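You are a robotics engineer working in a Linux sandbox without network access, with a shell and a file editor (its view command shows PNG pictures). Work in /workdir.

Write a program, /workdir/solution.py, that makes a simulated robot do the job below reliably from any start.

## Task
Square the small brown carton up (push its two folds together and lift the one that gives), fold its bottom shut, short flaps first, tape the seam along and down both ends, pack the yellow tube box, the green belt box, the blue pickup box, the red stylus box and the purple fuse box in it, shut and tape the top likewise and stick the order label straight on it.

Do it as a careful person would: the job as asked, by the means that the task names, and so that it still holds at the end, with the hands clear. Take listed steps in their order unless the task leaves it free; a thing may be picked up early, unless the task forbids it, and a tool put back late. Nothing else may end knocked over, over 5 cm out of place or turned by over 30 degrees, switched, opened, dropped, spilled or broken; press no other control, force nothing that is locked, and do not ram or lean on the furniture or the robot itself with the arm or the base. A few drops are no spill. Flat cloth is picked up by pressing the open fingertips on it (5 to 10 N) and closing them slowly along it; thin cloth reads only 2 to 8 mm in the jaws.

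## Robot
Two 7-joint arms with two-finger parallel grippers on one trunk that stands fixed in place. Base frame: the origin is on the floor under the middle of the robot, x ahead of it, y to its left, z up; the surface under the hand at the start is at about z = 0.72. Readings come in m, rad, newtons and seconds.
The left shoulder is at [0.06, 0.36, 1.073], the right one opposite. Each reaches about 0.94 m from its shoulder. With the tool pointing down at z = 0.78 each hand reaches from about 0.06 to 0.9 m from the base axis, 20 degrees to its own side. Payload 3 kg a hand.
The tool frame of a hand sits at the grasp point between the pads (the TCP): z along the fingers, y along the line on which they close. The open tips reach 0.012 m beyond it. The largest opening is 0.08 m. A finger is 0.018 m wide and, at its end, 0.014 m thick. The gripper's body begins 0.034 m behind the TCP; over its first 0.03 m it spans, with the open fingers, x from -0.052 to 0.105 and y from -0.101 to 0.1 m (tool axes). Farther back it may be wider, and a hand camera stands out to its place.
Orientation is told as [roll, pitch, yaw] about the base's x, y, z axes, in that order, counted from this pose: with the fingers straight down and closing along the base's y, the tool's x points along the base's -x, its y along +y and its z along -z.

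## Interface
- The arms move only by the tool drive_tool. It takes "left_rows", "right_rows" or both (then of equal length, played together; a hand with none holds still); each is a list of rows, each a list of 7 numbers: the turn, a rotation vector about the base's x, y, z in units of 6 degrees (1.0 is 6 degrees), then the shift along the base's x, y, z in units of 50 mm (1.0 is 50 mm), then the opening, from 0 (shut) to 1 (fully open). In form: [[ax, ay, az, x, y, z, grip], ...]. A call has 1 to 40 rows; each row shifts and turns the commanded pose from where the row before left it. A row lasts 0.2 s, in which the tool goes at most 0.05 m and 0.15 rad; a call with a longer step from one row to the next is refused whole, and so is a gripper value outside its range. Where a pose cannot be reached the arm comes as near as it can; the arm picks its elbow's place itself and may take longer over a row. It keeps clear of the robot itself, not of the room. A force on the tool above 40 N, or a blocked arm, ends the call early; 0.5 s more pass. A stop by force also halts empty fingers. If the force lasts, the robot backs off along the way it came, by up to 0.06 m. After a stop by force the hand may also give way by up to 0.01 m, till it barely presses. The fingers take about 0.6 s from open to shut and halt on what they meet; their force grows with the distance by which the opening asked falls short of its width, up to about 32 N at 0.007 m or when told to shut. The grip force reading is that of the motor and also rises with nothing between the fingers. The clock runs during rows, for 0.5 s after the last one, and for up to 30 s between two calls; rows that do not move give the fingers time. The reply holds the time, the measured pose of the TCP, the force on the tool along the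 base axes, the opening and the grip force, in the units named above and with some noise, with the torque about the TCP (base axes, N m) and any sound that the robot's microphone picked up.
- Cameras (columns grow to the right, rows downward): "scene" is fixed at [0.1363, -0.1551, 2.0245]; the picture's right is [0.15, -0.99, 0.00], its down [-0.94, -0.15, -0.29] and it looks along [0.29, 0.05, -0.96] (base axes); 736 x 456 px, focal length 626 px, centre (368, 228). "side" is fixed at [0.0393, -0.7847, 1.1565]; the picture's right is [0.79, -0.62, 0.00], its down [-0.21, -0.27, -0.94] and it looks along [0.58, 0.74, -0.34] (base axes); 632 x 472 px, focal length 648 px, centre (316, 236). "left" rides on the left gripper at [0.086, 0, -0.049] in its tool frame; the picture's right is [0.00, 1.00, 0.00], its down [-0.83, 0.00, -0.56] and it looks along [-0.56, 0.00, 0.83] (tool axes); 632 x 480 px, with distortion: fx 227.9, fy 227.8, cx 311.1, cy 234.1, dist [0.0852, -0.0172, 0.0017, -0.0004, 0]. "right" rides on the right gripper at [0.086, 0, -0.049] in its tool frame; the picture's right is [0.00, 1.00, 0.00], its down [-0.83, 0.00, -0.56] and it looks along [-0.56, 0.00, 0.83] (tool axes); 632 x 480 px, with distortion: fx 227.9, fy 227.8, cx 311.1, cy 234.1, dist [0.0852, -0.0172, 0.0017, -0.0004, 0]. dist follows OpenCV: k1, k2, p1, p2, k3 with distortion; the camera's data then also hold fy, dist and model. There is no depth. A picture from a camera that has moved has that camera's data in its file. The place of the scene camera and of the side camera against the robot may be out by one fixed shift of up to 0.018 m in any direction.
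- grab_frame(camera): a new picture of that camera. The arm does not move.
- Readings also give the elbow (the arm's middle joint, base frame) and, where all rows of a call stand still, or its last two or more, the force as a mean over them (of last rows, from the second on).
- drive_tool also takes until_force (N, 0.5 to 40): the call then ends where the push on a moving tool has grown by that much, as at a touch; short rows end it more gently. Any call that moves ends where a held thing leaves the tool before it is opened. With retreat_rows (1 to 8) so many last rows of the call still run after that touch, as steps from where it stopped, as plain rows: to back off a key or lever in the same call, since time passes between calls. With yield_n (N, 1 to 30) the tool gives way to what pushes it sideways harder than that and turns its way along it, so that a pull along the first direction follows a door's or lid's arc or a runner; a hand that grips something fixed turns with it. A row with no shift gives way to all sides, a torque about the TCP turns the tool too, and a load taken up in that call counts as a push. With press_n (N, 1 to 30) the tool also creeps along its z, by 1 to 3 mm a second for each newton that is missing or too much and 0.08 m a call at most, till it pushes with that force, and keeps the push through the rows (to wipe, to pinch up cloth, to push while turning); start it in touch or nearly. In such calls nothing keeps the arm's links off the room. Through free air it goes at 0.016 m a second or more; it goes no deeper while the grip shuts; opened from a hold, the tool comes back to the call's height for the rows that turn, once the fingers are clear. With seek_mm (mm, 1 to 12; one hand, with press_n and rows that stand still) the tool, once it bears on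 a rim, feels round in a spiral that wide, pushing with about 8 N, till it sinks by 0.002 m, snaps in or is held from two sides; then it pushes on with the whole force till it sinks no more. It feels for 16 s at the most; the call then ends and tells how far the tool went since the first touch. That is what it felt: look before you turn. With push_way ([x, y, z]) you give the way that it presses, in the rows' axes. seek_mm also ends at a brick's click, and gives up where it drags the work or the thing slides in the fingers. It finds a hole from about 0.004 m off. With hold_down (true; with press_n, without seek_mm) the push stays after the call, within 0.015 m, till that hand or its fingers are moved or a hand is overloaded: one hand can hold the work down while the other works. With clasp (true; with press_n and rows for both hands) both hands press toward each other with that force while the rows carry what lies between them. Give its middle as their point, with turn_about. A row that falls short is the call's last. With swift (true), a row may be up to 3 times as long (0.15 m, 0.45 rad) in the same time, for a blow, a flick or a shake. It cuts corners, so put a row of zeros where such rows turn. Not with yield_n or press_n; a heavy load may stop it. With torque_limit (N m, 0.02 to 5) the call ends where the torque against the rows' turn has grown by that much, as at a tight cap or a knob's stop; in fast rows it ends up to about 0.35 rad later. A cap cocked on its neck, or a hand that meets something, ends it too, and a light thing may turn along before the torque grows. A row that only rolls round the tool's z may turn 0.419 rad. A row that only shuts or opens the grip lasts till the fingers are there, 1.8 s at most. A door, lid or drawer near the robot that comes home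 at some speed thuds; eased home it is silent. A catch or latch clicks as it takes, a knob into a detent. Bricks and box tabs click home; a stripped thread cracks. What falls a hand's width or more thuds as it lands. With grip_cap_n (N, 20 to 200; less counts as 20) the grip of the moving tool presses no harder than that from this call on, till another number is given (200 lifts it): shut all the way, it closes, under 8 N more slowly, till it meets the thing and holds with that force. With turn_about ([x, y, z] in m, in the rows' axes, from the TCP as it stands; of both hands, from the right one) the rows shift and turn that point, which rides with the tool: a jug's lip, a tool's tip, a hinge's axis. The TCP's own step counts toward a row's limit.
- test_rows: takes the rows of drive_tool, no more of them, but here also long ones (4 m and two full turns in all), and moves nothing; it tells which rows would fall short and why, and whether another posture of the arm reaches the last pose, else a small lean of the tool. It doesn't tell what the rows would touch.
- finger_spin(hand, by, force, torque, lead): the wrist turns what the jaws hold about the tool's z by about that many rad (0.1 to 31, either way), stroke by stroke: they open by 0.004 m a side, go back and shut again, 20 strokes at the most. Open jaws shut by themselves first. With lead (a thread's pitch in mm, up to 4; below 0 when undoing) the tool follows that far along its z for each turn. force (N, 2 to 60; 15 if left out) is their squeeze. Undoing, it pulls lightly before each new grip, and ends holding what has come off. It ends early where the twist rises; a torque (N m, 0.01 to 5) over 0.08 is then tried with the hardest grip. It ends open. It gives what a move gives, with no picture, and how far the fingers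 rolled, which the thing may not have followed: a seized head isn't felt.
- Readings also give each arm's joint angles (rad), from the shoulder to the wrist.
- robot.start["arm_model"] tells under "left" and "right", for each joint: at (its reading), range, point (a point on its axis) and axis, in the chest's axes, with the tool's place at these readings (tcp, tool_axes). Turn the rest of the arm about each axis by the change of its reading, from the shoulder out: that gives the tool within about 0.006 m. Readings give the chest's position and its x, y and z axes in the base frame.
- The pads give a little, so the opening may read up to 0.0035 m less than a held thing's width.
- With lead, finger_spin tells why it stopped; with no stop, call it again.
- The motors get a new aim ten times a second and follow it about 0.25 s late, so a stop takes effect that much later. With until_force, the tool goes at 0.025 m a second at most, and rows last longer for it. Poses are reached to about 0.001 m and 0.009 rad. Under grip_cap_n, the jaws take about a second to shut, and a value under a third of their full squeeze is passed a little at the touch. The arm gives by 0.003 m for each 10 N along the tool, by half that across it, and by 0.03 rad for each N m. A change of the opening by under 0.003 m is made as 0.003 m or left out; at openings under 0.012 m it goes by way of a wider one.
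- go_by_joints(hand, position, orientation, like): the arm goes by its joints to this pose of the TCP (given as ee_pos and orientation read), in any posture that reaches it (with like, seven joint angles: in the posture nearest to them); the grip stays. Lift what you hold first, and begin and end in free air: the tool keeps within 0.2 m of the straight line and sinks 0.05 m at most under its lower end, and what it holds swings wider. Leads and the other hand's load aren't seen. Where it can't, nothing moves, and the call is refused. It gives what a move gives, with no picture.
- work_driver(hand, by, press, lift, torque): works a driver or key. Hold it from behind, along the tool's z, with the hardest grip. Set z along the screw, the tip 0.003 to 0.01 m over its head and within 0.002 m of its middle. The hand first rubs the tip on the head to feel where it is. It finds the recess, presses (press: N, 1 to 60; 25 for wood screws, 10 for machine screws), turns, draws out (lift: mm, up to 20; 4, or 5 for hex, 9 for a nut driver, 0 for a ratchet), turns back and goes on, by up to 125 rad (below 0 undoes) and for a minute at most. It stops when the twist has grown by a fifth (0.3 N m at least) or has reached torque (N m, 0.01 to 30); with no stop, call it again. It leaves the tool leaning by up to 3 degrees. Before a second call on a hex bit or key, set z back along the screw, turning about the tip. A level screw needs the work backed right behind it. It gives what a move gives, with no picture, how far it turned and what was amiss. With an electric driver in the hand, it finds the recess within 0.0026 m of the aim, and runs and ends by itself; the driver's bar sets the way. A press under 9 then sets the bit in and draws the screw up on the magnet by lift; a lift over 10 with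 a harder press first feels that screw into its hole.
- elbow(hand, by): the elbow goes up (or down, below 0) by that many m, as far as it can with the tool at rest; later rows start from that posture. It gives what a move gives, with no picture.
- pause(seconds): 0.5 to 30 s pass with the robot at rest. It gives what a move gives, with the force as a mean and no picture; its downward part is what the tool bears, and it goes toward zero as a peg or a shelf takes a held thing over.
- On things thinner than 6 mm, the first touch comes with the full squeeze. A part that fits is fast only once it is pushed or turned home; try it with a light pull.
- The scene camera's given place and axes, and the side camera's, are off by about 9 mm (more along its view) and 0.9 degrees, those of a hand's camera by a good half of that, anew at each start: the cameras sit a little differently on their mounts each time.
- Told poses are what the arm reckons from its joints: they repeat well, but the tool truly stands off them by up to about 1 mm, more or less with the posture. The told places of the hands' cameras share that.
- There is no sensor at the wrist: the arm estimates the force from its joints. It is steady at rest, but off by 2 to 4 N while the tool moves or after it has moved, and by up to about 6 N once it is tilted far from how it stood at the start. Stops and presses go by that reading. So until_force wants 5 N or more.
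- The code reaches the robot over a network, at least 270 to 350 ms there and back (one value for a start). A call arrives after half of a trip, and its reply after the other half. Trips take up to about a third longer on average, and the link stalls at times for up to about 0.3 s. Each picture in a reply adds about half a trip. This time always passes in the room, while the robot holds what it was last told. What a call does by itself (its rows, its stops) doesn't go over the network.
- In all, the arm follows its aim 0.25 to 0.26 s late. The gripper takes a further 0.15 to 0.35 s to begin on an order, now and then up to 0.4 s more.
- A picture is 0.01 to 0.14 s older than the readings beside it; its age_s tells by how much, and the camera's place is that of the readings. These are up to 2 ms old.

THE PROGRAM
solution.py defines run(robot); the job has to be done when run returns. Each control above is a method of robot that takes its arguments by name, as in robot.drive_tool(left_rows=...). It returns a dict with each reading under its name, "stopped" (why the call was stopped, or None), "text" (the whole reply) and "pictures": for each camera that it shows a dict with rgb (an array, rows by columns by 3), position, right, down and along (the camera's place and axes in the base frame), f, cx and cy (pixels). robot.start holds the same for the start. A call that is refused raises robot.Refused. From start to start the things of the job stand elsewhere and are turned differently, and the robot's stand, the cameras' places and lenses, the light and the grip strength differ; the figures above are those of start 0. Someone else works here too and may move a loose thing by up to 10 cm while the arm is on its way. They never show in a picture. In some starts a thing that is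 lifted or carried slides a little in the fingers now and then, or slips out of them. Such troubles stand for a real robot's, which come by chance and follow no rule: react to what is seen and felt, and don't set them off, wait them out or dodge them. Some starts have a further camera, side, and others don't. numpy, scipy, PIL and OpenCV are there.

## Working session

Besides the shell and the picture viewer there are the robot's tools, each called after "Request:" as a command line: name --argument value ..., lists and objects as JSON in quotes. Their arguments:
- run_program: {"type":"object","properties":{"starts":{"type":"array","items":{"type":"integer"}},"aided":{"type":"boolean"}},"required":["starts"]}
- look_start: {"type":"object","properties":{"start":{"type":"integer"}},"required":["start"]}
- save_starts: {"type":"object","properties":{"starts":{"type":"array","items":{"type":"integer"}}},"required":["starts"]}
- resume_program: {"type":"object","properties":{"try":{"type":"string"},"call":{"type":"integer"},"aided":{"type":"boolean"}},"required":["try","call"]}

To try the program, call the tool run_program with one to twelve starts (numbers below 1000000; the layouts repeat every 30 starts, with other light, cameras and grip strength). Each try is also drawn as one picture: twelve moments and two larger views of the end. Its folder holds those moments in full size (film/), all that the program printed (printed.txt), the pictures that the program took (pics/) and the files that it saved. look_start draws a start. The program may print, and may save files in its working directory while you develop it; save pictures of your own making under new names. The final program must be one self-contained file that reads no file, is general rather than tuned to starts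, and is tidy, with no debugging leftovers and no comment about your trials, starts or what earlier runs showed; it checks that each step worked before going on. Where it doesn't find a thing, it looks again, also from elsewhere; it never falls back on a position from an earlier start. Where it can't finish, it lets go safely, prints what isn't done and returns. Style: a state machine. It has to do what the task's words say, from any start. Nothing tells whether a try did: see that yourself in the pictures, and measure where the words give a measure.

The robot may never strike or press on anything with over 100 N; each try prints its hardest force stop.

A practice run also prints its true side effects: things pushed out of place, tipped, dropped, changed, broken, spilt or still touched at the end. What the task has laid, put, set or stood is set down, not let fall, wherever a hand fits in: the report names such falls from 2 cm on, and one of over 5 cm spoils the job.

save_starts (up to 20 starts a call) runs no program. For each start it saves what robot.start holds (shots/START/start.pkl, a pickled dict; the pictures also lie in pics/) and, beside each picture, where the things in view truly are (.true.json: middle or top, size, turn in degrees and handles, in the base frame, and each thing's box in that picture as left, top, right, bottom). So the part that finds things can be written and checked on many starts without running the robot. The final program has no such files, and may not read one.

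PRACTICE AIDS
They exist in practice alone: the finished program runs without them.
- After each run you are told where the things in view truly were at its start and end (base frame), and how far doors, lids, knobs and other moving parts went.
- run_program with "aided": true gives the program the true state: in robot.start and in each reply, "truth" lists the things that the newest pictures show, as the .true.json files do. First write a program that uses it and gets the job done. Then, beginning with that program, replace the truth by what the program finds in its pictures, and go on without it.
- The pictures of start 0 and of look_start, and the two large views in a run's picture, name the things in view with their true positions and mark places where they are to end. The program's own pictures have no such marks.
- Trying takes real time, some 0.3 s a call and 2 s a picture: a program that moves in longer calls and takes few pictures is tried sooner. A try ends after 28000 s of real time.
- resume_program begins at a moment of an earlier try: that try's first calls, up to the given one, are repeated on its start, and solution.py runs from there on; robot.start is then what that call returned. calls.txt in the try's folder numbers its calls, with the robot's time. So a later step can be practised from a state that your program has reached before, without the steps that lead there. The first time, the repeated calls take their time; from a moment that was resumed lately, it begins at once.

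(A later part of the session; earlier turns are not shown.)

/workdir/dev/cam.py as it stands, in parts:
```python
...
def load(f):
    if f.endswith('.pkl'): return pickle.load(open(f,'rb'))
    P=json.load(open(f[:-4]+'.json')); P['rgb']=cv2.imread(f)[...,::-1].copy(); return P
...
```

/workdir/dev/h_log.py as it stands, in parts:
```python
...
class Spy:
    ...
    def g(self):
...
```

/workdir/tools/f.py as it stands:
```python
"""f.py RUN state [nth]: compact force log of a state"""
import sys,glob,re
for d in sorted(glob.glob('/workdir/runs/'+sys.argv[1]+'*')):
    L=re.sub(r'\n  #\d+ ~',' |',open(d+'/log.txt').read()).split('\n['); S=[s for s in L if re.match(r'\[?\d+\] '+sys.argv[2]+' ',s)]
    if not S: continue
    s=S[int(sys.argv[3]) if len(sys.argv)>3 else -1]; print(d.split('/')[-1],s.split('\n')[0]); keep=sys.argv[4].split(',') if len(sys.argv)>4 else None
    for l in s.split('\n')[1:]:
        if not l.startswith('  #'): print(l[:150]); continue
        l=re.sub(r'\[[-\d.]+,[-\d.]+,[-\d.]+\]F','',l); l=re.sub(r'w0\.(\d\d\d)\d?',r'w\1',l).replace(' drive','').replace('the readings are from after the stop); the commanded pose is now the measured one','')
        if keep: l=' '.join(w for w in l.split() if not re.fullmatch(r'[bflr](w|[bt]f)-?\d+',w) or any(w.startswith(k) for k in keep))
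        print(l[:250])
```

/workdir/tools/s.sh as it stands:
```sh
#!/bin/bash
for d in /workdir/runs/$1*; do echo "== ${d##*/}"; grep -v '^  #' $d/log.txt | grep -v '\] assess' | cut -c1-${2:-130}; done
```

Request:
run_program --starts '[1,3,6,12,18,26]' --aided true

```text
start 1: the program ran to its end; ended at 170 s after 64 calls; force stops 0; side effects: sc carton back bottom is still touched; sc carton front bottom is still touched; picture: runs/057_start1/film.png
truly, at the start (base frame, m): small brown carton middle [0.635, 0.118, 0.732], turned -90.0 degrees; yellow tube box middle [0.857, 0.286, 0.742], turned 63.0 degrees; small brown carton inside top [0.598, 0.117, 0.801], turned -90.0 degrees; green belt box middle [0.705, 0.305, 0.741], turned -90.0 degrees; blue pickup box middle [0.538, 0.398, 0.745], turned 97.0 degrees; red stylus box middle [0.62, 0.27, 0.743], turned -90.0 degrees; purple fuse box middle [0.562, 0.3, 0.741], turned -116.0 degrees; order label middle [0.723, -0.208, 0.805], turned -90.0 degrees; small brown carton back bottom flap middle [0.557, -0.017, 0.74], turned to 0.0 degrees (shut 90.0, open 0.0); small brown carton right bottom flap middle [0.561, -0.05, 0.734], turned to -0.0 degrees (shut 90.0, open 0.0); small brown carton back wall middle [0.635, -0.017, 0.74], turned to 178.0 degrees (shut 90.0, open 0.0); small brown carton front bottom flap middle [0.557, 0.118, 0.732], turned to 0.0 degrees (shut 90.0, open 0.0); small brown carton left bottom flap middle [0.561, 0.15, 0.738], turned to 0.0 degrees (shut 90.0, open 0.0); packing job board middle [0.66, 0.0, 0.725], turned -90.0 degrees; small brown carton back top flap middle [0.713, -0.017, 0.74], turned to 0.0 degrees (shut 90.0, open 0.0);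 small brown carton left wall middle [0.635, 0.15, 0.738], turned to 2.0 degrees (shut 90.0, open 0.0)
truly, at the end (base frame, m): small brown carton middle [0.597, -0.029, 0.841], turned -2.0 degrees; yellow tube box middle [0.857, 0.286, 0.742], turned 64.0 degrees; small brown carton inside top [0.6, 0.04, 0.879], turned -2.0 degrees; green belt box middle [0.705, 0.305, 0.741], turned -90.0 degrees; blue pickup box middle [0.538, 0.399, 0.745], turned 95.0 degrees; red stylus box middle [0.62, 0.27, 0.743], turned -90.0 degrees; purple fuse box middle [0.562, 0.3, 0.741], turned -116.0 degrees; order label middle [0.723, -0.208, 0.805], turned -90.0 degrees; small brown carton left bottom flap middle [0.535, 0.042, 0.881], turned to 89.7 degrees (shut 90.0, open 0.0); small brown carton left wall middle [0.501, 0.044, 0.841], turned to 88.3 degrees (shut 90.0, open 0.0); small brown carton front bottom flap middle [0.599, 0.005, 0.885], turned to 90.0 degrees (shut 90.0, open 0.0); small brown carton back bottom flap middle [0.606, 0.075, 0.885], turned to 89.8 degrees (shut 90.0, open 0.0); small brown carton back wall middle [0.607, 0.109, 0.841], turned to 91.7 degrees (shut 90.0, open 0.0); small brown carton right bottom flap middle [0.67, 0.038, 0.881], turned to 89.7 degrees (shut 90.0, open 0.0); small brown carton left top flap middle [0.501, 0.044, 0.768], turned to 0.0 degrees (shut 90.0, open 0.0); small brown carton front top flap middle [0.598, -0.029, 0.764], turned to 1.2 degrees (shut 90.0, open 0.0)
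truly, parts that move: small brown carton back bottom flap turns from 90 (shut) to 0 (open) degrees: 0 at the start, -1.5 to 90.3 on the way, 89.8 at the end; small brown carton right bottom flap turns from 90 (shut) to 0 (open) degrees: -0 at the start, -0 to 90.1 on the way, 89.7 at the end; small brown carton back wall turns from 90 (shut) to 0 (open) degrees: 178 at the start, 69 to 178 on the way, 91.7 at the end; small brown carton front bottom flap turns from 90 (shut) to 0 (open) degrees: 0 at the start, 0 to 90.3 on the way, 90 at the end; small brown carton left bottom flap turns from 90 (shut) to 0 (open) degrees: 0 at the start, 0 to 90 on the way, 89.7 at the end; small brown carton back top flap turns from 90 (shut) to 0 (open) degrees: 0 at the start, 0 to 10.7 on the way, 10.7 at the end; small brown carton left wall turns from 90 (shut) to 0 (open) degrees: 2 at the start, 2 to 111 on the way, 88.3 at the end; small brown carton left top flap turns from 90 (shut) to 0 (open) degrees: 0 at the start, 0 to 0 on the way, 0 at the end
In 'tape': the tape did not catch
stop at tape a pose was out of reach

start 3: the program ran to its end; ended at 507 s after 206 calls; force stops 0; side effects: sc carton back top is still touched; sc carton front top is still touched; picture: runs/057_start3/film.png
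truly, at the start (base frame, m): small brown carton middle [0.435, 0.068, 0.732], turned -90.0 degrees; yellow tube box middle [0.585, 0.255, 0.747], turned -90.0 degrees; small brown carton inside top [0.398, 0.067, 0.801], turned -90.0 degrees; green belt box middle [0.505, 0.255, 0.741], turned -90.0 degrees; blue pickup box middle [0.366, 0.329, 0.747], turned 95.0 degrees; red stylus box middle [0.651, 0.192, 0.733], turned 96.0 degrees; purple fuse box middle [0.34, 0.255, 0.741], turned -90.0 degrees; order label middle [0.523, -0.258, 0.805], turned -90.0 degrees; small brown carton back wall middle [0.435, -0.067, 0.74], turned to 178.0 degrees (shut 90.0, open 0.0); small brown carton back bottom flap middle [0.357, -0.067, 0.74], turned to 0.0 degrees (shut 90.0, open 0.0); small brown carton back top flap middle [0.513, -0.067, 0.74], turned to 0.0 degrees (shut 90.0, open 0.0); packing job board middle [0.46, -0.05, 0.725], turned -90.0 degrees; small brown carton front bottom flap middle [0.357, 0.068, 0.732], turned to 0.0 degrees (shut 90.0, open 0.0); small brown carton left wall middle [0.435, 0.1, 0.738], turned to 2.0 degrees (shut 90.0, open 0.0); small brown carton left bottom flap middle [0.361, 0.1, 0.738], turned to 0.0 degrees (shut 90.0, open 0.0); small brown carton front top flap middle [0.513, 0.068, 0.732], turned to 0.0 degrees (shut 90.0, open 0.0)
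truly, at the end (base frame, m): small brown carton middle [0.373, -0.081, 0.775], turned 156.0 degrees; yellow tube box middle [0.449, -0.029, 0.754], turned -21.0 degrees; small brown carton inside top [0.402, -0.018, 0.738], turned 156.0 degrees; green belt box middle [0.45, -0.025, 0.782], turned -21.0 degrees; blue pickup box middle [0.347, 0.01, 0.754], turned -23.0 degrees; red stylus box middle [0.384, -0.025, 0.746], turned -113.0 degrees; purple fuse box middle [0.35, 0.013, 0.782], turned 157.0 degrees; order label middle [0.523, -0.258, 0.805], turned -90.0 degrees; small brown carton right top flap middle [0.338, 0.013, 0.814], turned to 90.0 degrees (shut 90.0, open 0.0); small brown carton right wall middle [0.306, 0.025, 0.775], turned to 87.2 degrees (shut 90.0, open 0.0); small brown carton front top flap middle [0.387, -0.049, 0.818], turned to 90.3 degrees (shut 90.0, open 0.0); small brown carton back top flap middle [0.41, 0.017, 0.818], turned to 90.3 degrees (shut 90.0, open 0.0); small brown carton back wall middle [0.424, 0.048, 0.775], turned to 92.8 degrees (shut 90.0, open 0.0); small brown carton front bottom flap middle [0.388, -0.049, 0.732], turned to 90.0 degrees (shut 90.0, open 0.0); small brown carton back bottom flap middle [0.41, 0.017, 0.732], turned to 90.0 degrees (shut 90.0, open 0.0); small brown carton left top flap middle [0.46, -0.045, 0.814], turned to 90.0 degrees (shut 90.0, open 0.0)
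truly, parts that move: small brown carton back wall turns from 90 (shut) to 0 (open) degrees: 178 at the start, 68.2 to 178 on the way, 92.8 at the end; small brown carton back bottom flap turns from 90 (shut) to 0 (open) degrees: 0 at the start, -1.5 to 90.3 on the way, 90 at the end; small brown carton back top flap turns from 90 (shut) to 0 (open) degrees: 0 at the start, -101 to 90.3 on the way, 90.3 at the end; small brown carton front bottom flap turns from 90 (shut) to 0 (open) degrees: 0 at the start, 0 to 90.4 on the way, 90 at the end; small brown carton left wall turns from 90 (shut) to 0 (open) degrees: 2 at the start, 2 to 111.8 on the way, 87.1 at the end; small brown carton left bottom flap turns from 90 (shut) to 0 (open) degrees: 0 at the start, 0 to 90.6 on the way, 89.7 at the end; small brown carton front top flap turns from 90 (shut) to 0 (open) degrees: 0 at the start, -101.1 to 90.3 on the way, 90.3 at the end; small brown carton left top flap turns from 90 (shut) to 0 (open) degrees: 0 at the start, 0 to 95.1 on the way, 90 at the end
In 'tape': stopped in row 5 (right hand): the arm was blocked; the commanded pose is now the measured one
stop at fold_long a pose was out of reach

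start 6: the program ran to its end; ended at 226 s after 81 calls; force stops 1, the hardest at 40 N; side effects: none; picture: runs/057_start6/film.png
truly, at the start (base frame, m): small brown carton middle [0.635, -0.082, 0.732], turned -90.0 degrees; yellow tube box middle [0.854, 0.085, 0.742], turned 112.0 degrees; small brown carton inside top [0.598, -0.083, 0.801], turned -90.0 degrees; green belt box middle [0.705, 0.105, 0.741], turned -90.0 degrees; blue pickup box middle [0.819, 0.2, 0.745], turned 20.0 degrees; red stylus box middle [0.62, 0.07, 0.743], turned -90.0 degrees; purple fuse box middle [0.554, 0.093, 0.741], turned 40.0 degrees; order label middle [0.723, -0.408, 0.805], turned -90.0 degrees; small brown carton back wall middle [0.635, -0.217, 0.74], turned to 178.0 degrees (shut 90.0, open 0.0); small brown carton back bottom flap middle [0.557, -0.217, 0.74], turned to 0.0 degrees (shut 90.0, open 0.0); small brown carton right bottom flap middle [0.561, -0.25, 0.734], turned to -0.0 degrees (shut 90.0, open 0.0); small brown carton back top flap middle [0.713, -0.217, 0.74], turned to 0.0 degrees (shut 90.0, open 0.0); packing job board middle [0.66, -0.2, 0.725], turned -90.0 degrees; small brown carton front bottom flap middle [0.557, -0.082, 0.732], turned to 0.0 degrees (shut 90.0, open 0.0); small brown carton left wall middle [0.635, -0.05, 0.738], turned to 2.0 degrees (shut 90.0, open 0.0); small brown carton front top flap middle [0.713, -0.082, 0.732], turned to 0.0 degrees (shut 90.0, open 0.0)
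truly, at the end (base frame, m): small brown carton middle [0.613, -0.19, 0.775], turned 179.0 degrees; yellow tube box middle [0.855, 0.085, 0.742], turned 111.0 degrees; small brown carton inside top [0.614, -0.121, 0.738], turned 179.0 degrees; green belt box middle [0.705, 0.105, 0.741], turned -90.0 degrees; blue pickup box middle [0.819, 0.201, 0.745], turned 20.0 degrees; red stylus box middle [0.609, 0.14, 0.743], turned -87.0 degrees; purple fuse box middle [0.554, 0.093, 0.741], turned 40.0 degrees; order label middle [0.723, -0.408, 0.805], turned -90.0 degrees; small brown carton back top flap middle [0.609, -0.017, 0.823], turned to -82.5 degrees (shut 90.0, open 0.0); small brown carton front top flap middle [0.612, -0.224, 0.823], turned to -81.8 degrees (shut 90.0, open 0.0); small brown carton left top flap middle [0.712, -0.122, 0.849], turned to 0.0 degrees (shut 90.0, open 0.0); small brown carton right top flap middle [0.509, -0.119, 0.849], turned to 0.4 degrees (shut 90.0, open 0.0); small brown carton back wall middle [0.608, -0.052, 0.775], turned to 92.9 degrees (shut 90.0, open 0.0); label feeder middle [0.761, -0.408, 0.767], turned -90.0 degrees; small brown carton left wall middle [0.712, -0.122, 0.775], turned to 87.1 degrees (shut 90.0, open 0.0); small brown carton right wall middle [0.508, -0.119, 0.775], turned to 87.1 degrees (shut 90.0, open 0.0)
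truly, parts that move: small brown carton back wall turns from 90 (shut) to 0 (open) degrees: 178 at the start, 46.1 to 178 on the way, 92.9 at the end; small brown carton back bottom flap turns from 90 (shut) to 0 (open) degrees: 0 at the start, -1.5 to 90.3 on the way, 90.3 at the end; small brown carton right bottom flap turns from 90 (shut) to 0 (open) degrees: -0 at the start, -0 to 90.6 on the way, 90 at the end; small brown carton back top flap turns from 90 (shut) to 0 (open) degrees: 0 at the start, -100.1 to 2.1 on the way, -82.5 at the end; small brown carton front bottom flap turns from 90 (shut) to 0 (open) degrees: 0 at the start, 0 to 90.4 on the way, 90.3 at the end; small brown carton left wall turns from 90 (shut) to 0 (open) degrees: 2 at the start, 2 to 133.9 on the way, 87.1 at the end; small brown carton front top flap turns from 90 (shut) to 0 (open) degrees: 0 at the start, -99 to 1.6 on the way, -81.8 at the end; small brown carton left bottom flap turns from 90 (shut) to 0 (open) degrees: 0 at the start, 0 to 90 on the way, 90 at the end
In 'square': stopped in row 6 (right hand): the force on the tool passed its limit at 40 N (the readings are from after the stop); the commanded pose is now the measured one
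stop at pack there is no way to take the yellow tube box

start 12: the program ran to its end; ended at 182 s after 72 calls; force stops 1, the hardest at 40 N; side effects: sc carton back bottom is still touched; sc carton front bottom is still touched; sc gun is still touched; picture: runs/057_start12/film.png
truly, at the start (base frame, m): small brown carton middle [0.578, 0.109, 0.732], turned -91.0 degrees; yellow tube box middle [0.73, 0.295, 0.747], turned -91.0 degrees; small brown carton inside top [0.541, 0.109, 0.801], turned -91.0 degrees; green belt box middle [0.65, 0.296, 0.741], turned -91.0 degrees; blue pickup box middle [0.566, 0.342, 0.747], turned -91.0 degrees; red stylus box middle [0.727, 0.093, 0.743], turned -122.0 degrees; purple fuse box middle [0.485, 0.297, 0.741], turned -91.0 degrees; order label middle [0.662, -0.218, 0.805], turned -91.0 degrees; small brown carton back bottom flap middle [0.499, -0.025, 0.74], turned to 0.0 degrees (shut 90.0, open 0.0); small brown carton left bottom flap middle [0.505, 0.142, 0.738], turned to 0.0 degrees (shut 90.0, open 0.0); small brown carton right bottom flap middle [0.502, -0.058, 0.734], turned to -0.0 degrees (shut 90.0, open 0.0); small brown carton left wall middle [0.578, 0.141, 0.738], turned to 2.0 degrees (shut 90.0, open 0.0); small brown carton front bottom flap middle [0.5, 0.11, 0.732], turned to 0.0 degrees (shut 90.0, open 0.0); small brown carton back wall middle [0.576, -0.026, 0.74], turned to 178.0 degrees (shut 90.0, open 0.0); small brown carton left top flap middle [0.652, 0.141, 0.738], turned to 0.0 degrees (shut 90.0, open 0.0); packing job board middle [0.602, -0.009, 0.725], turned -91.0 degrees
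truly, at the end (base frame, m): small brown carton middle [0.549, -0.053, 0.841], turned 8.0 degrees; yellow tube box middle [0.73, 0.295, 0.747], turned -91.0 degrees; small brown carton inside top [0.539, 0.016, 0.879], turned 8.0 degrees; green belt box middle [0.65, 0.296, 0.741], turned -91.0 degrees; blue pickup box middle [0.566, 0.342, 0.747], turned -91.0 degrees; red stylus box middle [0.691, 0.45, 0.733], turned -180.0 degrees; purple fuse box middle [0.485, 0.297, 0.741], turned -91.0 degrees; order label middle [0.662, -0.218, 0.805], turned -91.0 degrees; small brown carton left bottom flap middle [0.476, 0.005, 0.881], turned to 90.0 degrees (shut 90.0, open 0.0); small brown carton left wall middle [0.441, 0.002, 0.841], turned to 87.1 degrees (shut 90.0, open 0.0); red tape gun middle [0.63, 0.034, 1.044], turned 67.0 degrees; small brown carton front bottom flap middle [0.544, -0.019, 0.884], turned to 90.3 degrees (shut 90.0, open 0.0); small brown carton back bottom flap middle [0.54, 0.051, 0.884], turned to 90.4 degrees (shut 90.0, open 0.0); small brown carton back wall middle [0.535, 0.085, 0.841], turned to 92.9 degrees (shut 90.0, open 0.0); small brown carton left top flap middle [0.441, 0.002, 0.768], turned to 0.1 degrees (shut 90.0, open 0.0); small brown carton right bottom flap middle [0.609, 0.027, 0.881], turned to 90.0 degrees (shut 90.0, open 0.0)
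truly, parts that move: small brown carton back bottom flap turns from 90 (shut) to 0 (open) degrees: 0 at the start, -1.5 to 90.4 on the way, 90.4 at the end; small brown carton left bottom flap turns from 90 (shut) to 0 (open) degrees: 0 at the start, 0 to 90.1 on the way, 90 at the end; small brown carton right bottom flap turns from 90 (shut) to 0 (open) degrees: -0 at the start, -0 to 90 on the way, 90 at the end; small brown carton left wall turns from 90 (shut) to 0 (open) degrees: 2 at the start, 2 to 135 on the way, 87.1 at the end; small brown carton front bottom flap turns from 90 (shut) to 0 (open) degrees: 0 at the start, 0 to 90.3 on the way, 90.3 at the end; small brown carton back wall turns from 90 (shut) to 0 (open) degrees: 178 at the start, 45 to 178 on the way, 92.9 at the end; small brown carton left top flap turns from 90 (shut) to 0 (open) degrees: 0 at the start, 0 to 0.1 on the way, 0.1 at the end; small brown carton right wall turns from 90 (shut) to 0 (open) degrees: 2 at the start, 2 to 135 on the way, 87.1 at the end
In 'square': stopped in row 21 (right hand): the force on the tool passed its limit at 40 N (the readings are from after the stop); the commanded pose is now the measured one
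stop at tape the tape did not catch

start 18: the program ran to its end; ended at 49 s after 30 calls; force stops 1, the hardest at 40 N; side effects: jb carton board is still touched; sc carton back is still touched; sc carton left is still touched; picture: runs/057_start18/film.png
truly, at the start (base frame, m): small brown carton middle [0.485, -0.082, 0.732], turned -90.0 degrees; yellow tube box middle [0.635, 0.105, 0.747], turned -90.0 degrees; small brown carton inside top [0.448, -0.083, 0.801], turned -90.0 degrees; green belt box middle [0.555, 0.105, 0.741], turned -90.0 degrees; blue pickup box middle [0.4, 0.169, 0.747], turned -16.0 degrees; red stylus box middle [0.719, 0.081, 0.733], turned -126.0 degrees; purple fuse box middle [0.384, 0.066, 0.741], turned -66.0 degrees; order label middle [0.573, -0.408, 0.805], turned -90.0 degrees; small brown carton back wall middle [0.485, -0.217, 0.74], turned to 178.0 degrees (shut 90.0, open 0.0); small brown carton back top flap middle [0.563, -0.217, 0.74], turned to 0.0 degrees (shut 90.0, open 0.0); small brown carton back bottom flap middle [0.407, -0.217, 0.74], turned to 0.0 degrees (shut 90.0, open 0.0); packing job board middle [0.51, -0.2, 0.725], turned -90.0 degrees; small brown carton left wall middle [0.485, -0.05, 0.738], turned to 2.0 degrees (shut 90.0, open 0.0); small brown carton front top flap middle [0.563, -0.082, 0.732], turned to 0.0 degrees (shut 90.0, open 0.0); small brown carton front bottom flap middle [0.407, -0.082, 0.732], turned to 0.0 degrees (shut 90.0, open 0.0); small brown carton left top flap middle [0.559, -0.05, 0.738], turned to 0.0 degrees (shut 90.0, open 0.0)
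truly, at the end (base frame, m): small brown carton middle [0.481, -0.11, 0.735], turned -89.0 degrees; yellow tube box middle [0.635, 0.105, 0.747], turned -90.0 degrees; small brown carton inside top [0.446, -0.111, 0.805], turned -89.0 degrees; green belt box middle [0.555, 0.105, 0.741], turned -90.0 degrees; blue pickup box middle [0.4, 0.169, 0.747], turned -16.0 degrees; red stylus box middle [0.719, 0.081, 0.733], turned -126.0 degrees; purple fuse box middle [0.437, 0.101, 0.741], turned -62.0 degrees; order label middle [0.573, -0.408, 0.805], turned -90.0 degrees; small brown carton back wall middle [0.484, -0.221, 0.816], turned to 145.2 degrees (shut 90.0, open 0.0); small brown carton left wall middle [0.481, -0.065, 0.777], turned to 34.8 degrees (shut 90.0, open 0.0); small brown carton back bottom flap middle [0.407, -0.222, 0.817], turned to 0.0 degrees (shut 90.0, open 0.0); small brown carton left top flap middle [0.555, -0.064, 0.775], turned to 0.0 degrees (shut 90.0, open 0.0); small brown carton left bottom flap middle [0.408, -0.066, 0.778], turned to 0.0 degrees (shut 90.0, open 0.0); small brown carton right top flap middle [0.558, -0.266, 0.772], turned to -0.0 degrees (shut 90.0, open 0.0); small brown carton back top flap middle [0.562, -0.22, 0.814], turned to 0.0 degrees (shut 90.0, open 0.0); small brown carton front top flap middle [0.559, -0.109, 0.733], turned to 0.0 degrees (shut 90.0, open 0.0)
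truly, parts that move: small brown carton back wall turns from 90 (shut) to 0 (open) degrees: 178 at the start, 145.2 to 178 on the way, 145.2 at the end; small brown carton back top flap turns from 90 (shut) to 0 (open) degrees: 0 at the start, 0 to 0 on the way, 0 at the end; small brown carton back bottom flap turns from 90 (shut) to 0 (open) degrees: 0 at the start, 0 to 0 on the way, 0 at the end; small brown carton left wall turns from 90 (shut) to 0 (open) degrees: 2 at the start, 2 to 34.8 on the way, 34.8 at the end; small brown carton front top flap turns from 90 (shut) to 0 (open) degrees: 0 at the start, 0 to 0 on the way, 0 at the end; small brown carton front bottom flap turns from 90 (shut) to 0 (open) degrees: 0 at the start, 0 to 0 on the way, 0 at the end; small brown carton left top flap turns from 90 (shut) to 0 (open) degrees: 0 at the start, 0 to 0 on the way, 0 at the end; small brown carton left bottom flap turns from 90 (shut) to 0 (open) degrees: 0 at the start, 0 to 0 on the way, 0 at the end
In 'clear': the purple fuse box is not between the fingers
stop at square stopped in row 21 (left hand): the force on the tool passed its limit at 40 N (the readings are from after the stop); the commanded pose is now the measured one

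start 26: the program ran to its end; ended at 562 s after 218 calls; force stops 1, the hardest at 40 N; side effects: none; picture: runs/057_start26/film.png
truly, at the start (base frame, m): small brown carton middle [0.535, 0.118, 0.732], turned -90.0 degrees; yellow tube box middle [0.685, 0.305, 0.747], turned -90.0 degrees; small brown carton inside top [0.498, 0.117, 0.801], turned -90.0 degrees; green belt box middle [0.605, 0.305, 0.741], turned -90.0 degrees; blue pickup box middle [0.469, 0.373, 0.747], turned 79.0 degrees; red stylus box middle [0.759, 0.277, 0.733], turned 56.0 degrees; purple fuse box middle [0.44, 0.305, 0.741], turned -90.0 degrees; order label middle [0.623, -0.208, 0.805], turned -90.0 degrees; label feeder middle [0.661, -0.208, 0.767], turned -90.0 degrees; carton leaflet middle [0.833, 0.0, 0.853], turned -90.0 degrees; small brown carton right top flap middle [0.609, -0.05, 0.734], turned to -0.0 degrees (shut 90.0, open 0.0); small brown carton back top flap middle [0.613, -0.017, 0.74], turned to 0.0 degrees (shut 90.0, open 0.0); small brown carton right wall middle [0.535, -0.05, 0.734], turned to 2.0 degrees (shut 90.0, open 0.0); small brown carton back wall middle [0.535, -0.017, 0.74], turned to 178.0 degrees (shut 90.0, open 0.0); packing job board middle [0.56, 0.0, 0.725], turned -90.0 degrees; small brown carton left bottom flap middle [0.461, 0.15, 0.738], turned to 0.0 degrees (shut 90.0, open 0.0)
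truly, at the end (base frame, m): small brown carton middle [0.539, -0.042, 0.775], turned -164.0 degrees; yellow tube box middle [0.563, 0.044, 0.754], turned 16.0 degrees; small brown carton inside top [0.52, 0.024, 0.738], turned -164.0 degrees; green belt box middle [0.563, 0.044, 0.782], turned 16.0 degrees; blue pickup box middle [0.462, 0.01, 0.754], turned 16.0 degrees; red stylus box middle [0.51, 0.007, 0.746], turned -74.0 degrees; purple fuse box middle [0.461, 0.013, 0.782], turned -164.0 degrees; order label middle [0.506, 0.058, 0.82], turned -74.0 degrees; small brown carton back top flap middle [0.504, 0.056, 0.818], turned to 90.3 degrees (shut 90.0, open 0.0); small brown carton right top flap middle [0.451, 0.006, 0.814], turned to 89.9 degrees (shut 90.0, open 0.0); small brown carton back wall middle [0.495, 0.089, 0.775], turned to 92.8 degrees (shut 90.0, open 0.0); small brown carton front top flap middle [0.529, -0.009, 0.818], turned to 90.2 degrees (shut 90.0, open 0.0); small brown carton right wall middle [0.419, -0.005, 0.775], turned to 87.2 degrees (shut 90.0, open 0.0); small brown carton back bottom flap middle [0.504, 0.056, 0.732], turned to 90.0 degrees (shut 90.0, open 0.0); small brown carton left top flap middle [0.582, 0.04, 0.814], turned to 89.9 degrees (shut 90.0, open 0.0); small brown carton right bottom flap middle [0.451, 0.006, 0.735], turned to 89.7 degrees (shut 90.0, open 0.0)
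truly, parts that move: small brown carton right top flap turns from 90 (shut) to 0 (open) degrees: -0 at the start, -0 to 90.1 on the way, 89.9 at the end; small brown carton back top flap turns from 90 (shut) to 0 (open) degrees: 0 at the start, -100.6 to 90.3 on the way, 90.3 at the end; small brown carton right wall turns from 90 (shut) to 0 (open) degrees: 2 at the start, 2 to 111.3 on the way, 87.2 at the end; small brown carton back wall turns from 90 (shut) to 0 (open) degrees: 178 at the start, 68.7 to 178 on the way, 92.8 at the end; small brown carton left bottom flap turns from 90 (shut) to 0 (open) degrees: 0 at the start, 0 to 90.3 on the way, 89.7 at the end; small brown carton front bottom flap turns from 90 (shut) to 0 (open) degrees: 0 at the start, 0 to 90.4 on the way, 90 at the end; small brown carton left wall turns from 90 (shut) to 0 (open) degrees: 2 at the start, 2 to 111.3 on the way, 87.2 at the end; small brown carton back bottom flap turns from 90 (shut) to 0 (open) degrees: 0 at the start, -1.5 to 90.3 on the way, 90 at the end
In 'pack': stopped in row 3 (left hand): the held thing left the tool; the commanded pose is now the measured one
stop at label stopped in row 20 (left hand): the force on the tool passed its limit at 40 N (the readings are from after the stop); the commanded pose is now the measured one
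```

```bash
cd /workdir; tools/s.sh 057 110
```

```text
== 057_start1
[0] survey t=0 None
[1] square t=12 lying 0.635 0.051 y0.0 s88 [0 0 0 0]
[3] stand t=41 lying 0.636 0.023 y0.0 s3 [0 0 0 0]
[5] fold_short t=64 inverted 0.603 0.023 y91.0 s7 [ 0  0 -1  0]
[7] fold_long t=82 inverted 0.604 0.030 y87.0 s2 [60 61 -1  0]
[8] tape t=102 inverted 0.603 0.031 y87.0 s2 [90 90 90 90]
  TROUBLE the tape did not catch
[10] fold_long t=143 inverted 0.602 0.031 y87.0 s2 [88 88 52 52]
[11] tape t=159 inverted 0.601 0.040 y88.0 s2 [90 90 90 90]
  TROUBLE a pose was out of reach
END t=168
== 057_start12
[0] survey t=0 None
[1] clear t=13 lying 0.577 0.042 y-1.0 s88 [0 0 0 0]
[3] square t=42 lying 0.577 0.042 y-1.0 s88 [0 0 0 0]
  TROUBLE stopped in row 21 (right hand): the force on the tool passed its limit at 40 N (the readings are fro
[5] square t=67 lying 0.578 0.030 y-1.0 s77 [0 0 0 0]
[7] stand t=96 lying 0.578 0.005 y-1.0 s2 [0 0 0 0]
[9] fold_short t=121 inverted 0.542 0.012 y100.0 s6 [0 0 0 0]
[11] fold_long t=138 inverted 0.542 0.015 y98.0 s3 [62 62 -2  0]
[12] tape t=156 inverted 0.543 0.016 y98.0 s3 [90 90 90 90]
  TROUBLE the tape did not catch
END t=180
== 057_start18
[0] survey t=0 None
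[1] clear t=11 lying 0.485 -0.149 y0.0 s88 [0 0 0 0]
  TROUBLE the purple fuse box is not between the fingers
[3] square t=34 lying 0.485 -0.149 y0.0 s88 [0 0 0 0]
  TROUBLE stopped in row 21 (left hand): the force on the tool passed its limit at 40 N (the readings are from
END t=47
== 057_start26
[0] survey t=0 None
[1] square t=14 lying 0.535 0.051 y0.0 s88 [0 0 0 0]
[3] stand t=48 lying 0.536 0.023 y0.0 s3 [0 0 0 0]
[5] fold_short t=72 inverted 0.507 0.019 y108.0 s6 [0 0 0 0]
[7] fold_long t=89 inverted 0.507 0.023 y105.0 s3 [61 61 -2  0]
[8] tape t=109 inverted 0.506 0.025 y105.0 s3 [90 90 90 90]
[9] inspect_tape t=172 inverted 0.506 0.025 y105.0 s3 [90 90 90 90]
  tape {'name': 'red tape gun', 'centre': [0.561, -0.336, 0.759]}
[10] tip_over t=192 inverted 0.509 0.024 y107.0 s3 [90 90 90 90]
[11] set_upright t=215 on end 0.544 0.028 y104.2 s-3 [0 0 0 0]
[13] spread t=229 upright 0.515 0.020 y104.0 s-3 [0 0 0 0]
[15] pack t=244 upright 0.515 0.020 y104.0 s-3 [  0   0 -82 -81]
  TROUBLE stopped in row 3 (left hand): the held thing left the tool; the commanded pose is now the measured o
[17] pack t=272 upright 0.515 0.020 y104.0 s-3 [  0   0 -82 -81]
  packed yellow tube box near -0.050 left 0.008 z 0.754 yaw 1 tilt 0
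[18] pack t=303 upright 0.515 0.020 y104.0 s-3 [  0   0 -82 -81]
  packed green belt box near -0.050 left 0.008 z 0.782 yaw 1 tilt 0
[19] pack t=328 upright 0.515 0.020 y104.0 s-3 [  0   0 -82 -81]
  packed blue pickup box near 0.056 left 0.003 z 0.754 yaw 0 tilt 0
[20] pack t=353 upright 0.515 0.020 y104.0 s-3 [  0   0 -82 -81]
  packed red stylus box near 0.012 left -0.013 z 0.747 yaw -90 tilt 0
[21] pack t=380 upright 0.515 0.020 y104.0 s-3 [  0   0 -82 -81]
  packed purple fuse box near 0.057 left 0.005 z 0.782 yaw 0 tilt 0
[23] fold_short t=409 upright 0.515 0.020 y104.0 s-3 [  0   0 -82 -81]
[25] fold_long t=431 upright 0.515 0.020 y104.0 s-3 [ 59  59 -82 -81]
[26] tape t=458 upright 0.516 0.023 y106.0 s-3 [90 90 90 90]
[27] inspect_tape t=525 upright 0.516 0.023 y106.0 s-3 [90 90 90 90]
  tape {'name': 'red tape gun', 'centre': [0.557, -0.338, 0.759]}
[28] label t=532 upright 0.516 0.023 y106.0 s-3 [90 90 90 90]
  TROUBLE stopped in row 20 (left hand): the force on the tool passed its limit at 40 N (the readings are from
END t=560
== 057_start3
[0] survey t=0 None
[1] clear t=12 lying 0.435 0.001 y0.0 s88 [0 0 0 0]
[3] square t=41 lying 0.435 0.001 y0.0 s88 [0 0 0 0]
[5] stand t=77 lying 0.436 -0.029 y0.0 s3 [0 0 0 0]
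[7] fold_short t=101 inverted 0.435 0.027 y124.0 s7 [0 0 0 0]
[9] fold_long t=119 inverted 0.432 0.032 y121.0 s3 [62 61 -1  0]
[10] tape t=138 inverted 0.432 0.033 y121.0 s3 [90 90 90 90]
[11] inspect_tape t=201 inverted 0.432 0.033 y121.0 s3 [90 90 90 90]
  tape {'name': 'red tape gun', 'centre': [0.462, -0.385, 0.759]}
[12] tip_over t=209 inverted 0.432 0.034 y121.0 s3 [90 90 90 90]
[13] set_upright t=232 on end 0.469 0.047 y120.0 s-3 [0 0 0 0]
[15] spread t=246 upright 0.443 0.032 y120.0 s-3 [0 0 0 0]
[17] pack t=261 upright 0.443 0.031 y120.0 s-3 [  0   0 -84 -83]
  packed yellow tube box near -0.049 left 0.008 z 0.754 yaw 0 tilt 0
[18] pack t=287 upright 0.443 0.031 y120.0 s-3 [  0   0 -84 -82]
  packed green belt box near -0.049 left 0.008 z 0.782 yaw 0 tilt 0
[19] pack t=314 upright 0.443 0.031 y120.0 s-3 [  0   0 -84 -82]
  packed blue pickup box near 0.059 left 0.004 z 0.754 yaw 0 tilt 0
[20] pack t=340 upright 0.443 0.031 y120.0 s-3 [  0   0 -84 -82]
  packed red stylus box near 0.012 left -0.013 z 0.747 yaw -90 tilt 0
[21] pack t=368 upright 0.443 0.031 y120.0 s-3 [  0   0 -84 -83]
  packed purple fuse box near 0.057 left 0.005 z 0.782 yaw 0 tilt 0
[23] fold_short t=396 upright 0.443 0.031 y120.0 s-3 [  0   0 -84 -82]
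[25] fold_long t=418 upright 0.443 0.031 y120.0 s-3 [ 59  59 -84 -82]
[26] tape t=446 upright 0.442 0.031 y121.0 s-3 [90 90 90 90]
  TROUBLE stopped in row 5 (right hand): the arm was blocked; the commanded pose is now the measured one
[28] fold_long t=483 upright 0.392 -0.034 y65.0 s-3 [88 88 32 32]
  TROUBLE a pose was out of reach
END t=505
== 057_start6
[0] survey t=0 None
[1] square t=14 lying 0.635 -0.149 y0.0 s88 [0 0 0 0]
  TROUBLE stopped in row 6 (right hand): the force on the tool passed its limit at 40 N (the readings are from
[3] stand t=42 lying 0.635 -0.173 y-1.0 s2 [0 0 0 0]
[5] fold_short t=64 inverted 0.601 -0.120 y93.0 s6 [0 0 0 0]
[7] fold_long t=83 inverted 0.598 -0.114 y90.0 s3 [60 62 -2  0]
[8] tape t=102 inverted 0.598 -0.114 y90.0 s3 [90 90 90 90]
[9] inspect_tape t=161 inverted 0.598 -0.114 y90.0 s3 [90 90 90 90]
  tape {'name': 'red tape gun', 'centre': [0.661, -0.537, 0.759]}
[10] tip_over t=169 inverted 0.600 -0.113 y91.0 s3 [90 90 90 90]
[11] set_upright t=192 on end 0.638 -0.120 y89.2 s-3 [0 0 0 0]
[13] spread t=206 upright 0.611 -0.121 y89.0 s-3 [0 0 0 0]
[15] pack t=220 upright 0.611 -0.121 y89.0 s-3 [  0   0 -82 -82]
  TROUBLE there is no way to take the yellow tube box
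END t=224
```

```bash
cd /workdir; python3 tools/f.py 057_start12 tape 0 bbf | cut -c1-190; python3 tools/f.py 057_start1 tape 0 bbf | head -12| cut -c1-190;  python3 tools/f.py 057_start26 tape 0 bbf | cut -c1-190; python3 tools/f.py 057_start3 tape 1 btf | cut -c1-220
```

```text
057_start12 12] tape t=156 inverted 0.543 0.016 y98.0 s3 [90 90 90 90]
#64 t160 r[0,-1,1]w079 C[0.549,-0.053,0.841]y8t90 bbf90 | re[-0.2,-1.0,-1.1][-0.1,-0.1,-0.0]
#66 t165 r[2,-3,2]w021 C[0.549,-0.053,0.841]y8t90 bbf90 | re[0.1,0.5,-0.1][-0.0,-0.1,-0.0]
#67 t172 r[2,-2,-4]w021 C[0.549,-0.053,0.841]y8t90 bbf90 | re[-0.7,1.4,-0.6][0.0,-0.2,0.2] roller l1.2 n-130.1 u41.2 gun[35,-18,20]
#68 t174 r[3,-2,-4]w021 C[0.549,-0.053,0.841]y8t90 bbf90 | re[-0.4,0.9,0.0][0.0,-0.1,0.0] roller l1.0 n-125.1 u-64.1 gun[35,-17,20]
#69 t180 r[3,-2,4]w021 C[0.549,-0.053,0.841]y8t90 bbf90 | re[-0.5,1.1,2.1][0.5,-0.1,0.2] roller l2.6 n-50.1 u12.1 gun[36,-17,19]
  TROUBLE the tape did not catch
END t=180

057_start1 8] tape t=102 inverted 0.603 0.031 y87.0 s2 [90 90 90 90]
#40 t106 r[-1,1,1]w079 C[0.597,-0.038,0.841]y-3t90 bbf90 | re[0.1,-0.1,-0.3][0.1,0.1,-0.0]
#42 t110 r[-2,-2,3]w021 C[0.597,-0.038,0.841]y-3t90 bbf90 | re[-0.9,0.6,-0.3][0.1,-0.3,-0.1]
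#43 t116 r[-4,0,1]w021 C[0.597,-0.038,0.841]y-3t90 bbf90 | re[-0.4,0.5,0.3][-0.0,0.1,-0.1] roller l0.5 n-129.2 u42.4 gun[35,-17,24]
#44 t118 r[-3,0,2]w021 C[0.597,-0.038,0.841]y-3t90 bbf90 | re[0.0,0.4,-0.2][0.3,-0.1,-0.1] roller l1.3 n-125.4 u-64.2 gun[34,-18,23]
#45 t124 r[-1,0,5]w021 C[0.597,-0.038,0.841]y-3t90 bbf90 | re[-0.1,0.9,-0.0][0.5,0.4,-0.1] roller l2.4 n-48.4 u10.3 gun[35,-18,24]
  TROUBLE the tape did not catch
#46 t132 r[1,0,1]w044 C[0.597,-0.038,0.841]y-3t90 bbf90 | re[-0.1,0.7,-0.7][-0.2,-0.4,-0.0]
#47 t134 go_by r[0,0,1]w044 C[0.597,-0.038,0.841]y-3t90 bbf90
#48 t137 l[0,0,0]w009 C[0.596,-0.038,0.841]y-3t90 bbf52 | le[-0.6,0.8,0.0][-0.1,-0.1,-0.4]
#49 t140 r[0,0,1]w054 C[0.596,-0.038,0.841]y-3t90 bbf52 | re[-0.1,0.0,-0.1][-0.2,0.0,0.0]
057_start12 12] tape t=156 inverted 0.543 0.016 y98.0 s3 [90 90 90 90]
057_start26 8] tape t=109 inverted 0.506 0.025 y105.0 s3 [90 90 90 90]
#41 t114 r[0,0,1]w079 C[0.521,-0.043,0.841]y15t90 bbf90 | re[-0.2,0.0,0.0][0.3,0.4,0.1]
#43 t118 r[1,2,1]w022 C[0.521,-0.043,0.841]y15t90 bbf90 | re[-0.3,-0.2,0.6][0.1,-0.3,-0.2]
#44 t124 r[2,-2,-6]w022 C[0.521,-0.043,0.841]y15t90 bbf90 | re[0.8,-1.5,-0.4][0.1,-0.2,0.0] roller l-1.5 n-131.0 u41.4 gun[36,-17,15]
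#45 t126 r[1,-1,-3]w022 C[0.521,-0.043,0.841]y15t90 bbf90 | re[0.8,-1.3,0.1][0.0,-0.2,-0.2] roller l-1.3 n-126.2 u-64.1 gun[37,-17,15]
#46 t133 r[4,1,3]w022 heard: rip, rip, rip C[0.521,-0.043,0.841]y15t90 bbf90 | re[0.4,-0.4,2.7][-0.0,0.3,0.2] roller l-0.4 n-49.2 u12.8 gun[37,-18,15]
#47 t140 l[0,8,11]w080 r[1,-1,5]w022 heard: rip, rip C[0.521,-0.043,0.841]y15t90 bbf90 | le[0.6,-0.9,4.2][-0.3,-0.2,0.1] re[0.2,-0.7,2.2][0.4,0.2,0.0] roller l0.7 n40.4 u12.4 gun[37,-17,16]
#48 t146 r[0,-1,-4]w022 heard: rip C[0.521,-0.044,0.841]y15t90 bbf90 | re[1.4,-1.5,-0.6][-0.2,0.5,0.3] roller l-1.4 n125.2 u-29.9 gun[37,-18,15]
#49 t154 r[1,-1,-5]w022 heard: rip, snap C[0.526,-0.043,0.841]y17t90 bbf90 | re[1.3,-1.1,0.1][0.1,-0.3,-0.2] roller l-1.1 n158.0 u102.1 gun[37,-18,15]
#50 t157 l[1,7,2]w080 r[0,0,-6]w022 C[0.526,-0.043,0.841]y17t90 bbf90 | le[0.4,-0.8,0.3][-0.1,-0.2,0.2] re[2.1,-0.4,1.0][-0.0,0.0,-0.0] roller l-220.9 n-1.9 u53.0 gun[36,-17,15]
#51 t160 l[1,3,-2]w080 C[0.526,-0.043,0.841]y17t90 bbf90 | le[1.1,-0.6,0.2][-0.2,-0.4,0.2]
#52 t168 r[1,0,0]w044 C[0.526,-0.043,0.841]y17t90 bbf90 | re[1.1,-0.5,1.3][0.3,-0.3,-0.3]
#53 t172 go_by r[1,0,2]w044 C[0.526,-0.043,0.841]y17t90 bbf90
057_start3 26] tape t=446 upright 0.442 0.031 y121.0 s-3 [90 90 90 90]
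#187 t450 r[2,-2,1]w079 C[0.481,-0.026,0.775]y-149t90 btf90 | re[-0.2,-0.3,-0.4][-0.2,0.0,-0.1]
#189 t455 r[0,0,2]w021 C[0.481,-0.026,0.775]y-149t90 btf90 | re[0.5,0.2,-0.6][0.1,-0.2,-0.2]
#190 t461 r[1,-3,-4]w021 C[0.481,-0.026,0.775]y-149t90 btf90 | re[0.3,-1.1,0.2][0.2,-0.3,0.2] roller l-1.3 n-130.6 u41.8 gun[36,-17,15]
#191 t463 r[1,-4,-1]w021 stopped in row 5 (right hand): the arm was blocked; the commanded pose is now the measured one C[0.481,-0.026,0.775]y-149t90 btf88
  TROUBLE stopped in row 5 (right hand): the arm was blocked; the commanded pose is now the measured one
#192 t470 r[0,0,0]w043 heard: rip, snap C[0.366,-0.097,0.775]y155t90 btf89 | re[0.5,0.3,-0.4][0.2,-0.1,0.2]
#193 t472 go_by r[-1,-1,1]w043 C[0.366,-0.097,0.775]y155t90 btf89
#194 t476 l[0,1,-1]w057 C[0.366,-0.098,0.775]y155t90 btf32 | le[0.9,-0.9,4.3][0.0,0.2,-0.2]
#195 t479 r[1,-1,2]w054 C[0.366,-0.098,0.775]y155t90 btf32 | re[0.0,0.3,-0.2][0.1,0.0,0.1]
```

```bash
cd /workdir; python3 tools/f.py 057 square 0 lw | cut -c1-230; python3 tools/f.py 057_start26 label 0 xx | cut -c1-200
```

```text
057_start1 1] square t=12 lying 0.635 0.051 y0.0 s88 [0 0 0 0]
#13 t18 l[0,0,2]w0.0 r[0,1,0]w079 C[0.635,0.118,0.732]y-90t0 lw2 | le[-0.8,-0.1,-0.5][-0.1,-0.1,-0.1] re[0.1,-0.1,-0.4][-0.0,0.4,0.3]
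#14 t27 l[-1,-1,0]w0.0 r[1,2,11]w079 C[0.636,0.026,0.732]y-90t0 lw111
#15 t36 l[0,-2,0]w0.0 r[0,0,0]w079 C[0.636,0.027,0.732]y-90t0 lw87 | le[-0.7,-0.2,-0.8][-0.2,-0.1,0.0] re[0.3,0.4,-0.7][-0.0,0.1,0.2]
057_start12 3] square t=42 lying 0.577 0.042 y-1.0 s88 [0 0 0 0]
#29 t50 l[2,0,2]w0.0 r[0,1,0]w0.08 C[0.578,0.109,0.732]y-91t0 lw2 | le[-0.5,-0.9,-0.6][0.4,-0.0,-0.4] re[-1.3,0.6,0.4][0.3,-0.1,-0.0]
#30 t55 l[2,3,0]w0.0 r[0,-1,0]w0.08 stopped in row 21 (right hand): the force on the tool passed its limit at 40 N ( C[0.578,0.075,0.734]y-91t1 lw40
  TROUBLE stopped in row 21 (right hand): the force on the tool passed its limit at 40 N (the readings are from after the stop); the commanded pose is
#31 t61 l[3,2,0]w009 C[0.579,0.096,0.732]y-91t0 | le[-0.3,-2.2,0.5][0.0,0.0,-0.4]
#32 t64 r[1,-1,-1]w0.08 C[0.579,0.096,0.732]y-91t0 lw13 | re[-0.1,-0.8,1.3][0.5,-0.0,-0.1]
057_start18 3] square t=34 lying 0.485 -0.149 y0.0 s88 [0 0 0 0]
#26 t42 l[0,-2,1]w0.0 r[0,1,1]w079 C[0.485,-0.082,0.732]y-90t0 lw2 | le[-0.2,-0.6,-0.5][-0.1,-0.0,0.2] re[-0.9,-0.9,-0.6][0.3,0.3,-0.0]
#27 t47 l[-9,5,20]w007 r[-2,-1,2]w079 stopped in row 21 (left hand): the force on the tool passed its limit at 40 N ( C[0.483,-0.111,0.735]y-90t1 lw35
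  TROUBLE stopped in row 21 (left hand): the force on the tool passed its limit at 40 N (the readings are from after the stop); the commanded pose is 
END t=47

057_start26 1] square t=14 lying 0.535 0.051 y0.0 s88 [0 0 0 0]
#13 t20 l[-2,2,-2]w0.0 r[0,0,2]w080 C[0.535,0.118,0.732]y-90t0 lw2 | le[0.4,0.4,-0.8][-0.1,0.1,-0.1] re[0.3,-0.1,-0.3][0.1,0.2,0.2]
#14 t29 l[-2,6,0]w0.0 r[3,-1,10]w079 C[0.537,0.026,0.732]y-90t0 lw111
#15 t37 l[-1,5,-1]w0.0 r[0,0,0]w080 C[0.536,0.027,0.732]y-90t0 lw87 | le[0.1,0.2,-0.9][-0.1,-0.0,0.1] re[0.9,1.0,-0.3][0.1,-0.1,0.2]
057_start3 3] square t=41 lying 0.435 0.001 y0.0 s88 [0 0 0 0]
#29 t49 l[1,0,0]w0.0 r[0,-1,0]w0.08 C[0.435,0.068,0.732]y-90t0 lw2 | le[-0.8,-0.5,-0.7][0.1,0.3,-0.1] re[0.2,-0.5,0.5][-0.1,-0.0,0.1]
#30 t58 l[0,1,0]w0.0 r[-1,3,14]w079 C[0.436,-0.026,0.732]y-90t0 lw112
#31 t66 l[-1,2,2]w0.0 r[-1,-2,0]w0.08 C[0.436,-0.025,0.732]y-90t0 lw87 | le[0.1,-0.5,-0.8][0.2,-0.0,-0.2] re[-0.6,-0.8,-0.2][-0.2,-0.0,0.1]
057_start6 1] square t=14 lying 0.635 -0.149 y0.0 s88 [0 0 0 0]
#13 t19 l[0,-1,2]w0.0 r[2,0,2]w080 C[0.635,-0.082,0.732]y-90t0 lw2 | le[0.0,0.2,0.1][0.1,0.1,-0.2] re[-0.1,-0.5,0.2][-0.1,0.1,0.2]
#14 t28 l[2,-1,0]w0.0 r[1,0,11]w079 C[0.636,-0.175,0.732]y-90t0 lw112
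#15 t30 l[1,-2,0]w0.0 r[0,-1,1]w080 stopped in row 6 (right hand): the force on the tool passed its limit at 40 N ( C[0.636,-0.172,0.732]y-91t0 lw134
  TROUBLE stopped in row 6 (right hand): the force on the tool passed its limit at 40 N (the readings are from after the stop); the commanded pose is 
#16 t36 l[1,-2,1]w009 C[0.635,-0.17,0.732]y-91t0 lw133 | le[-0.1,-0.5,0.4][0.3,0.2,-0.3]
#17 t38 r[-1,-12,-4]w080 C[0.635,-0.17,0.732]y-91t0 lw88 | re[0.4,-5.7,-1.3][0.5,0.1,-0.0]
057_start26 28] label t=532 upright 0.516 0.023 y106.0 s-3 [90 90 90 90]
#208 t533 r[2,-1,3]w079 C[0.538,-0.042,0.775]y-164t90 | re[-0.5,-0.4,-0.7][0.4,0.2,-0.2]
#210 t538 r[2,-3,4]w031 C[0.538,-0.042,0.775]y-164t90 | re[0.1,0.2,0.5][-0.2,0.1,0.1]
#211 t541 r[12,-1,9]w000 C[0.538,-0.042,0.775]y-164t90 | re[5.2,0.3,4.7][-0.1,-1.1,-0.1]
#212 t545 l[-3,3,-1]w0.0 r[0,-3,4]w000 C[0.538,-0.042,0.775]y-164t90 | le[-0.5,0.1,-0.3][0.0,-0.1,0.3] re[0.1,1.0,1.0][-0.4,0.0,-0.0]
#213 t549 l[-3,6,12]w0.0 r[1,-1,3]w000 C[0.539,-0.042,0.775]y-164t90 | le[0.9,1.2,4.2][0.1,-0.2,0.4] re[0.1,0.6,1.3][-0.3,0.0,-0.1]
#214 t556 r[1,-3,2]w010 C[0.539,-0.042,0.775]y-164t90 | re[0.4,-0.7,1.7][-0.2,-0.5,-0.0]
#215 t560 l[0,1,-3]w0.0 stopped in row 20 (left hand): the force on the tool passed its limit at 40 N ( C[0.539,-0.042,0.775]y-164t90
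  TROUBLE stopped in row 20 (left hand): the force on the tool passed its limit at 40 N (the readings are from after the stop); the commanded pose is 
END t=560
```

```bash
cd /workdir; ls runs/057_start12/pics | tail -8; ls runs/057_start12/film; python3 - <<'E'
import pickle,numpy as np
for s in (12,1):
    G=pickle.load(open(f'/workdir/runs/057_start{s}/grabs.pkl','rb')); g=G[-1]; print({k:v for k,v in g['truth']['red tape gun'].items()}, g['aim']['right'][1]['p'], g['aim']['right'][1]['R'].round(2).tolist())
E
grep -h "grasp_force\|grip force" runs/057_start12/calls.txt | head -3; tail -3 runs/057_start12/calls.txt | cut -c1-300
```

```text
082_right.json
082_right.png
089_scene.json
089_scene.png
090_left.json
090_left.png
091_right.json
091_right.png
00_0s.png
01_13s.png
02_26s.png
03_42s.png
04_67s.png
05_75s.png
06_96s.png
07_105s.png
08_130s.png
09_147s.png
10_165s.png
11_182s.png
{'name': 'red tape gun', 'centre': [0.63, 0.034, 1.044], 'size': [0.307, 0.125, 0.058], 'yaw': 67.0, 'tilt': 99, 'foot_top_z': [0.883, 1.205], 'handles': [[0.607, 0.017, 1.135]], 'seen': 72} [0.61304462 0.01053157 1.07582572] [[0.09, -0.99, -0.14], [0.01, -0.14, 0.99], [-1.0, -0.09, 0.0]]
{'name': 'red tape gun', 'centre': [0.693, 0.036, 1.043], 'size': [0.307, 0.125, 0.058], 'yaw': 69.0, 'tilt': 104, 'foot_top_z': [0.882, 1.203], 'handles': [[0.667, 0.014, 1.132]], 'seen': 45} [ 0.6943 -0.0095  1.1551] [[0.34, 0.94, 0.0], [0.94, -0.34, 0.0], [0.0, 0.0, -1.0]]
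70 180.5 s grab_frame
71 181.1 s grab_frame
72 181.8 s grab_frame
```

```bash
cd /workdir; cat v 2>/dev/null | head -20; ls v | head -3; python3 - <<'E'
from PIL import Image
import glob
fs=['runs/057_start12/pics/091_right.png','runs/057_start12/pics/090_left.png','runs/057_start12/pics/082_right.png','runs/057_start12/film/11_182s.png']
I=[Image.open(f).convert('RGB').resize((632,480)) for f in fs]; M=Image.new('RGB',(1264,960))
for k,i in enumerate(I): M.paste(i,(k%2*632,k//2*480))
M.save('/tmp/m.png')
E
```

```text
a.png
b.png
```

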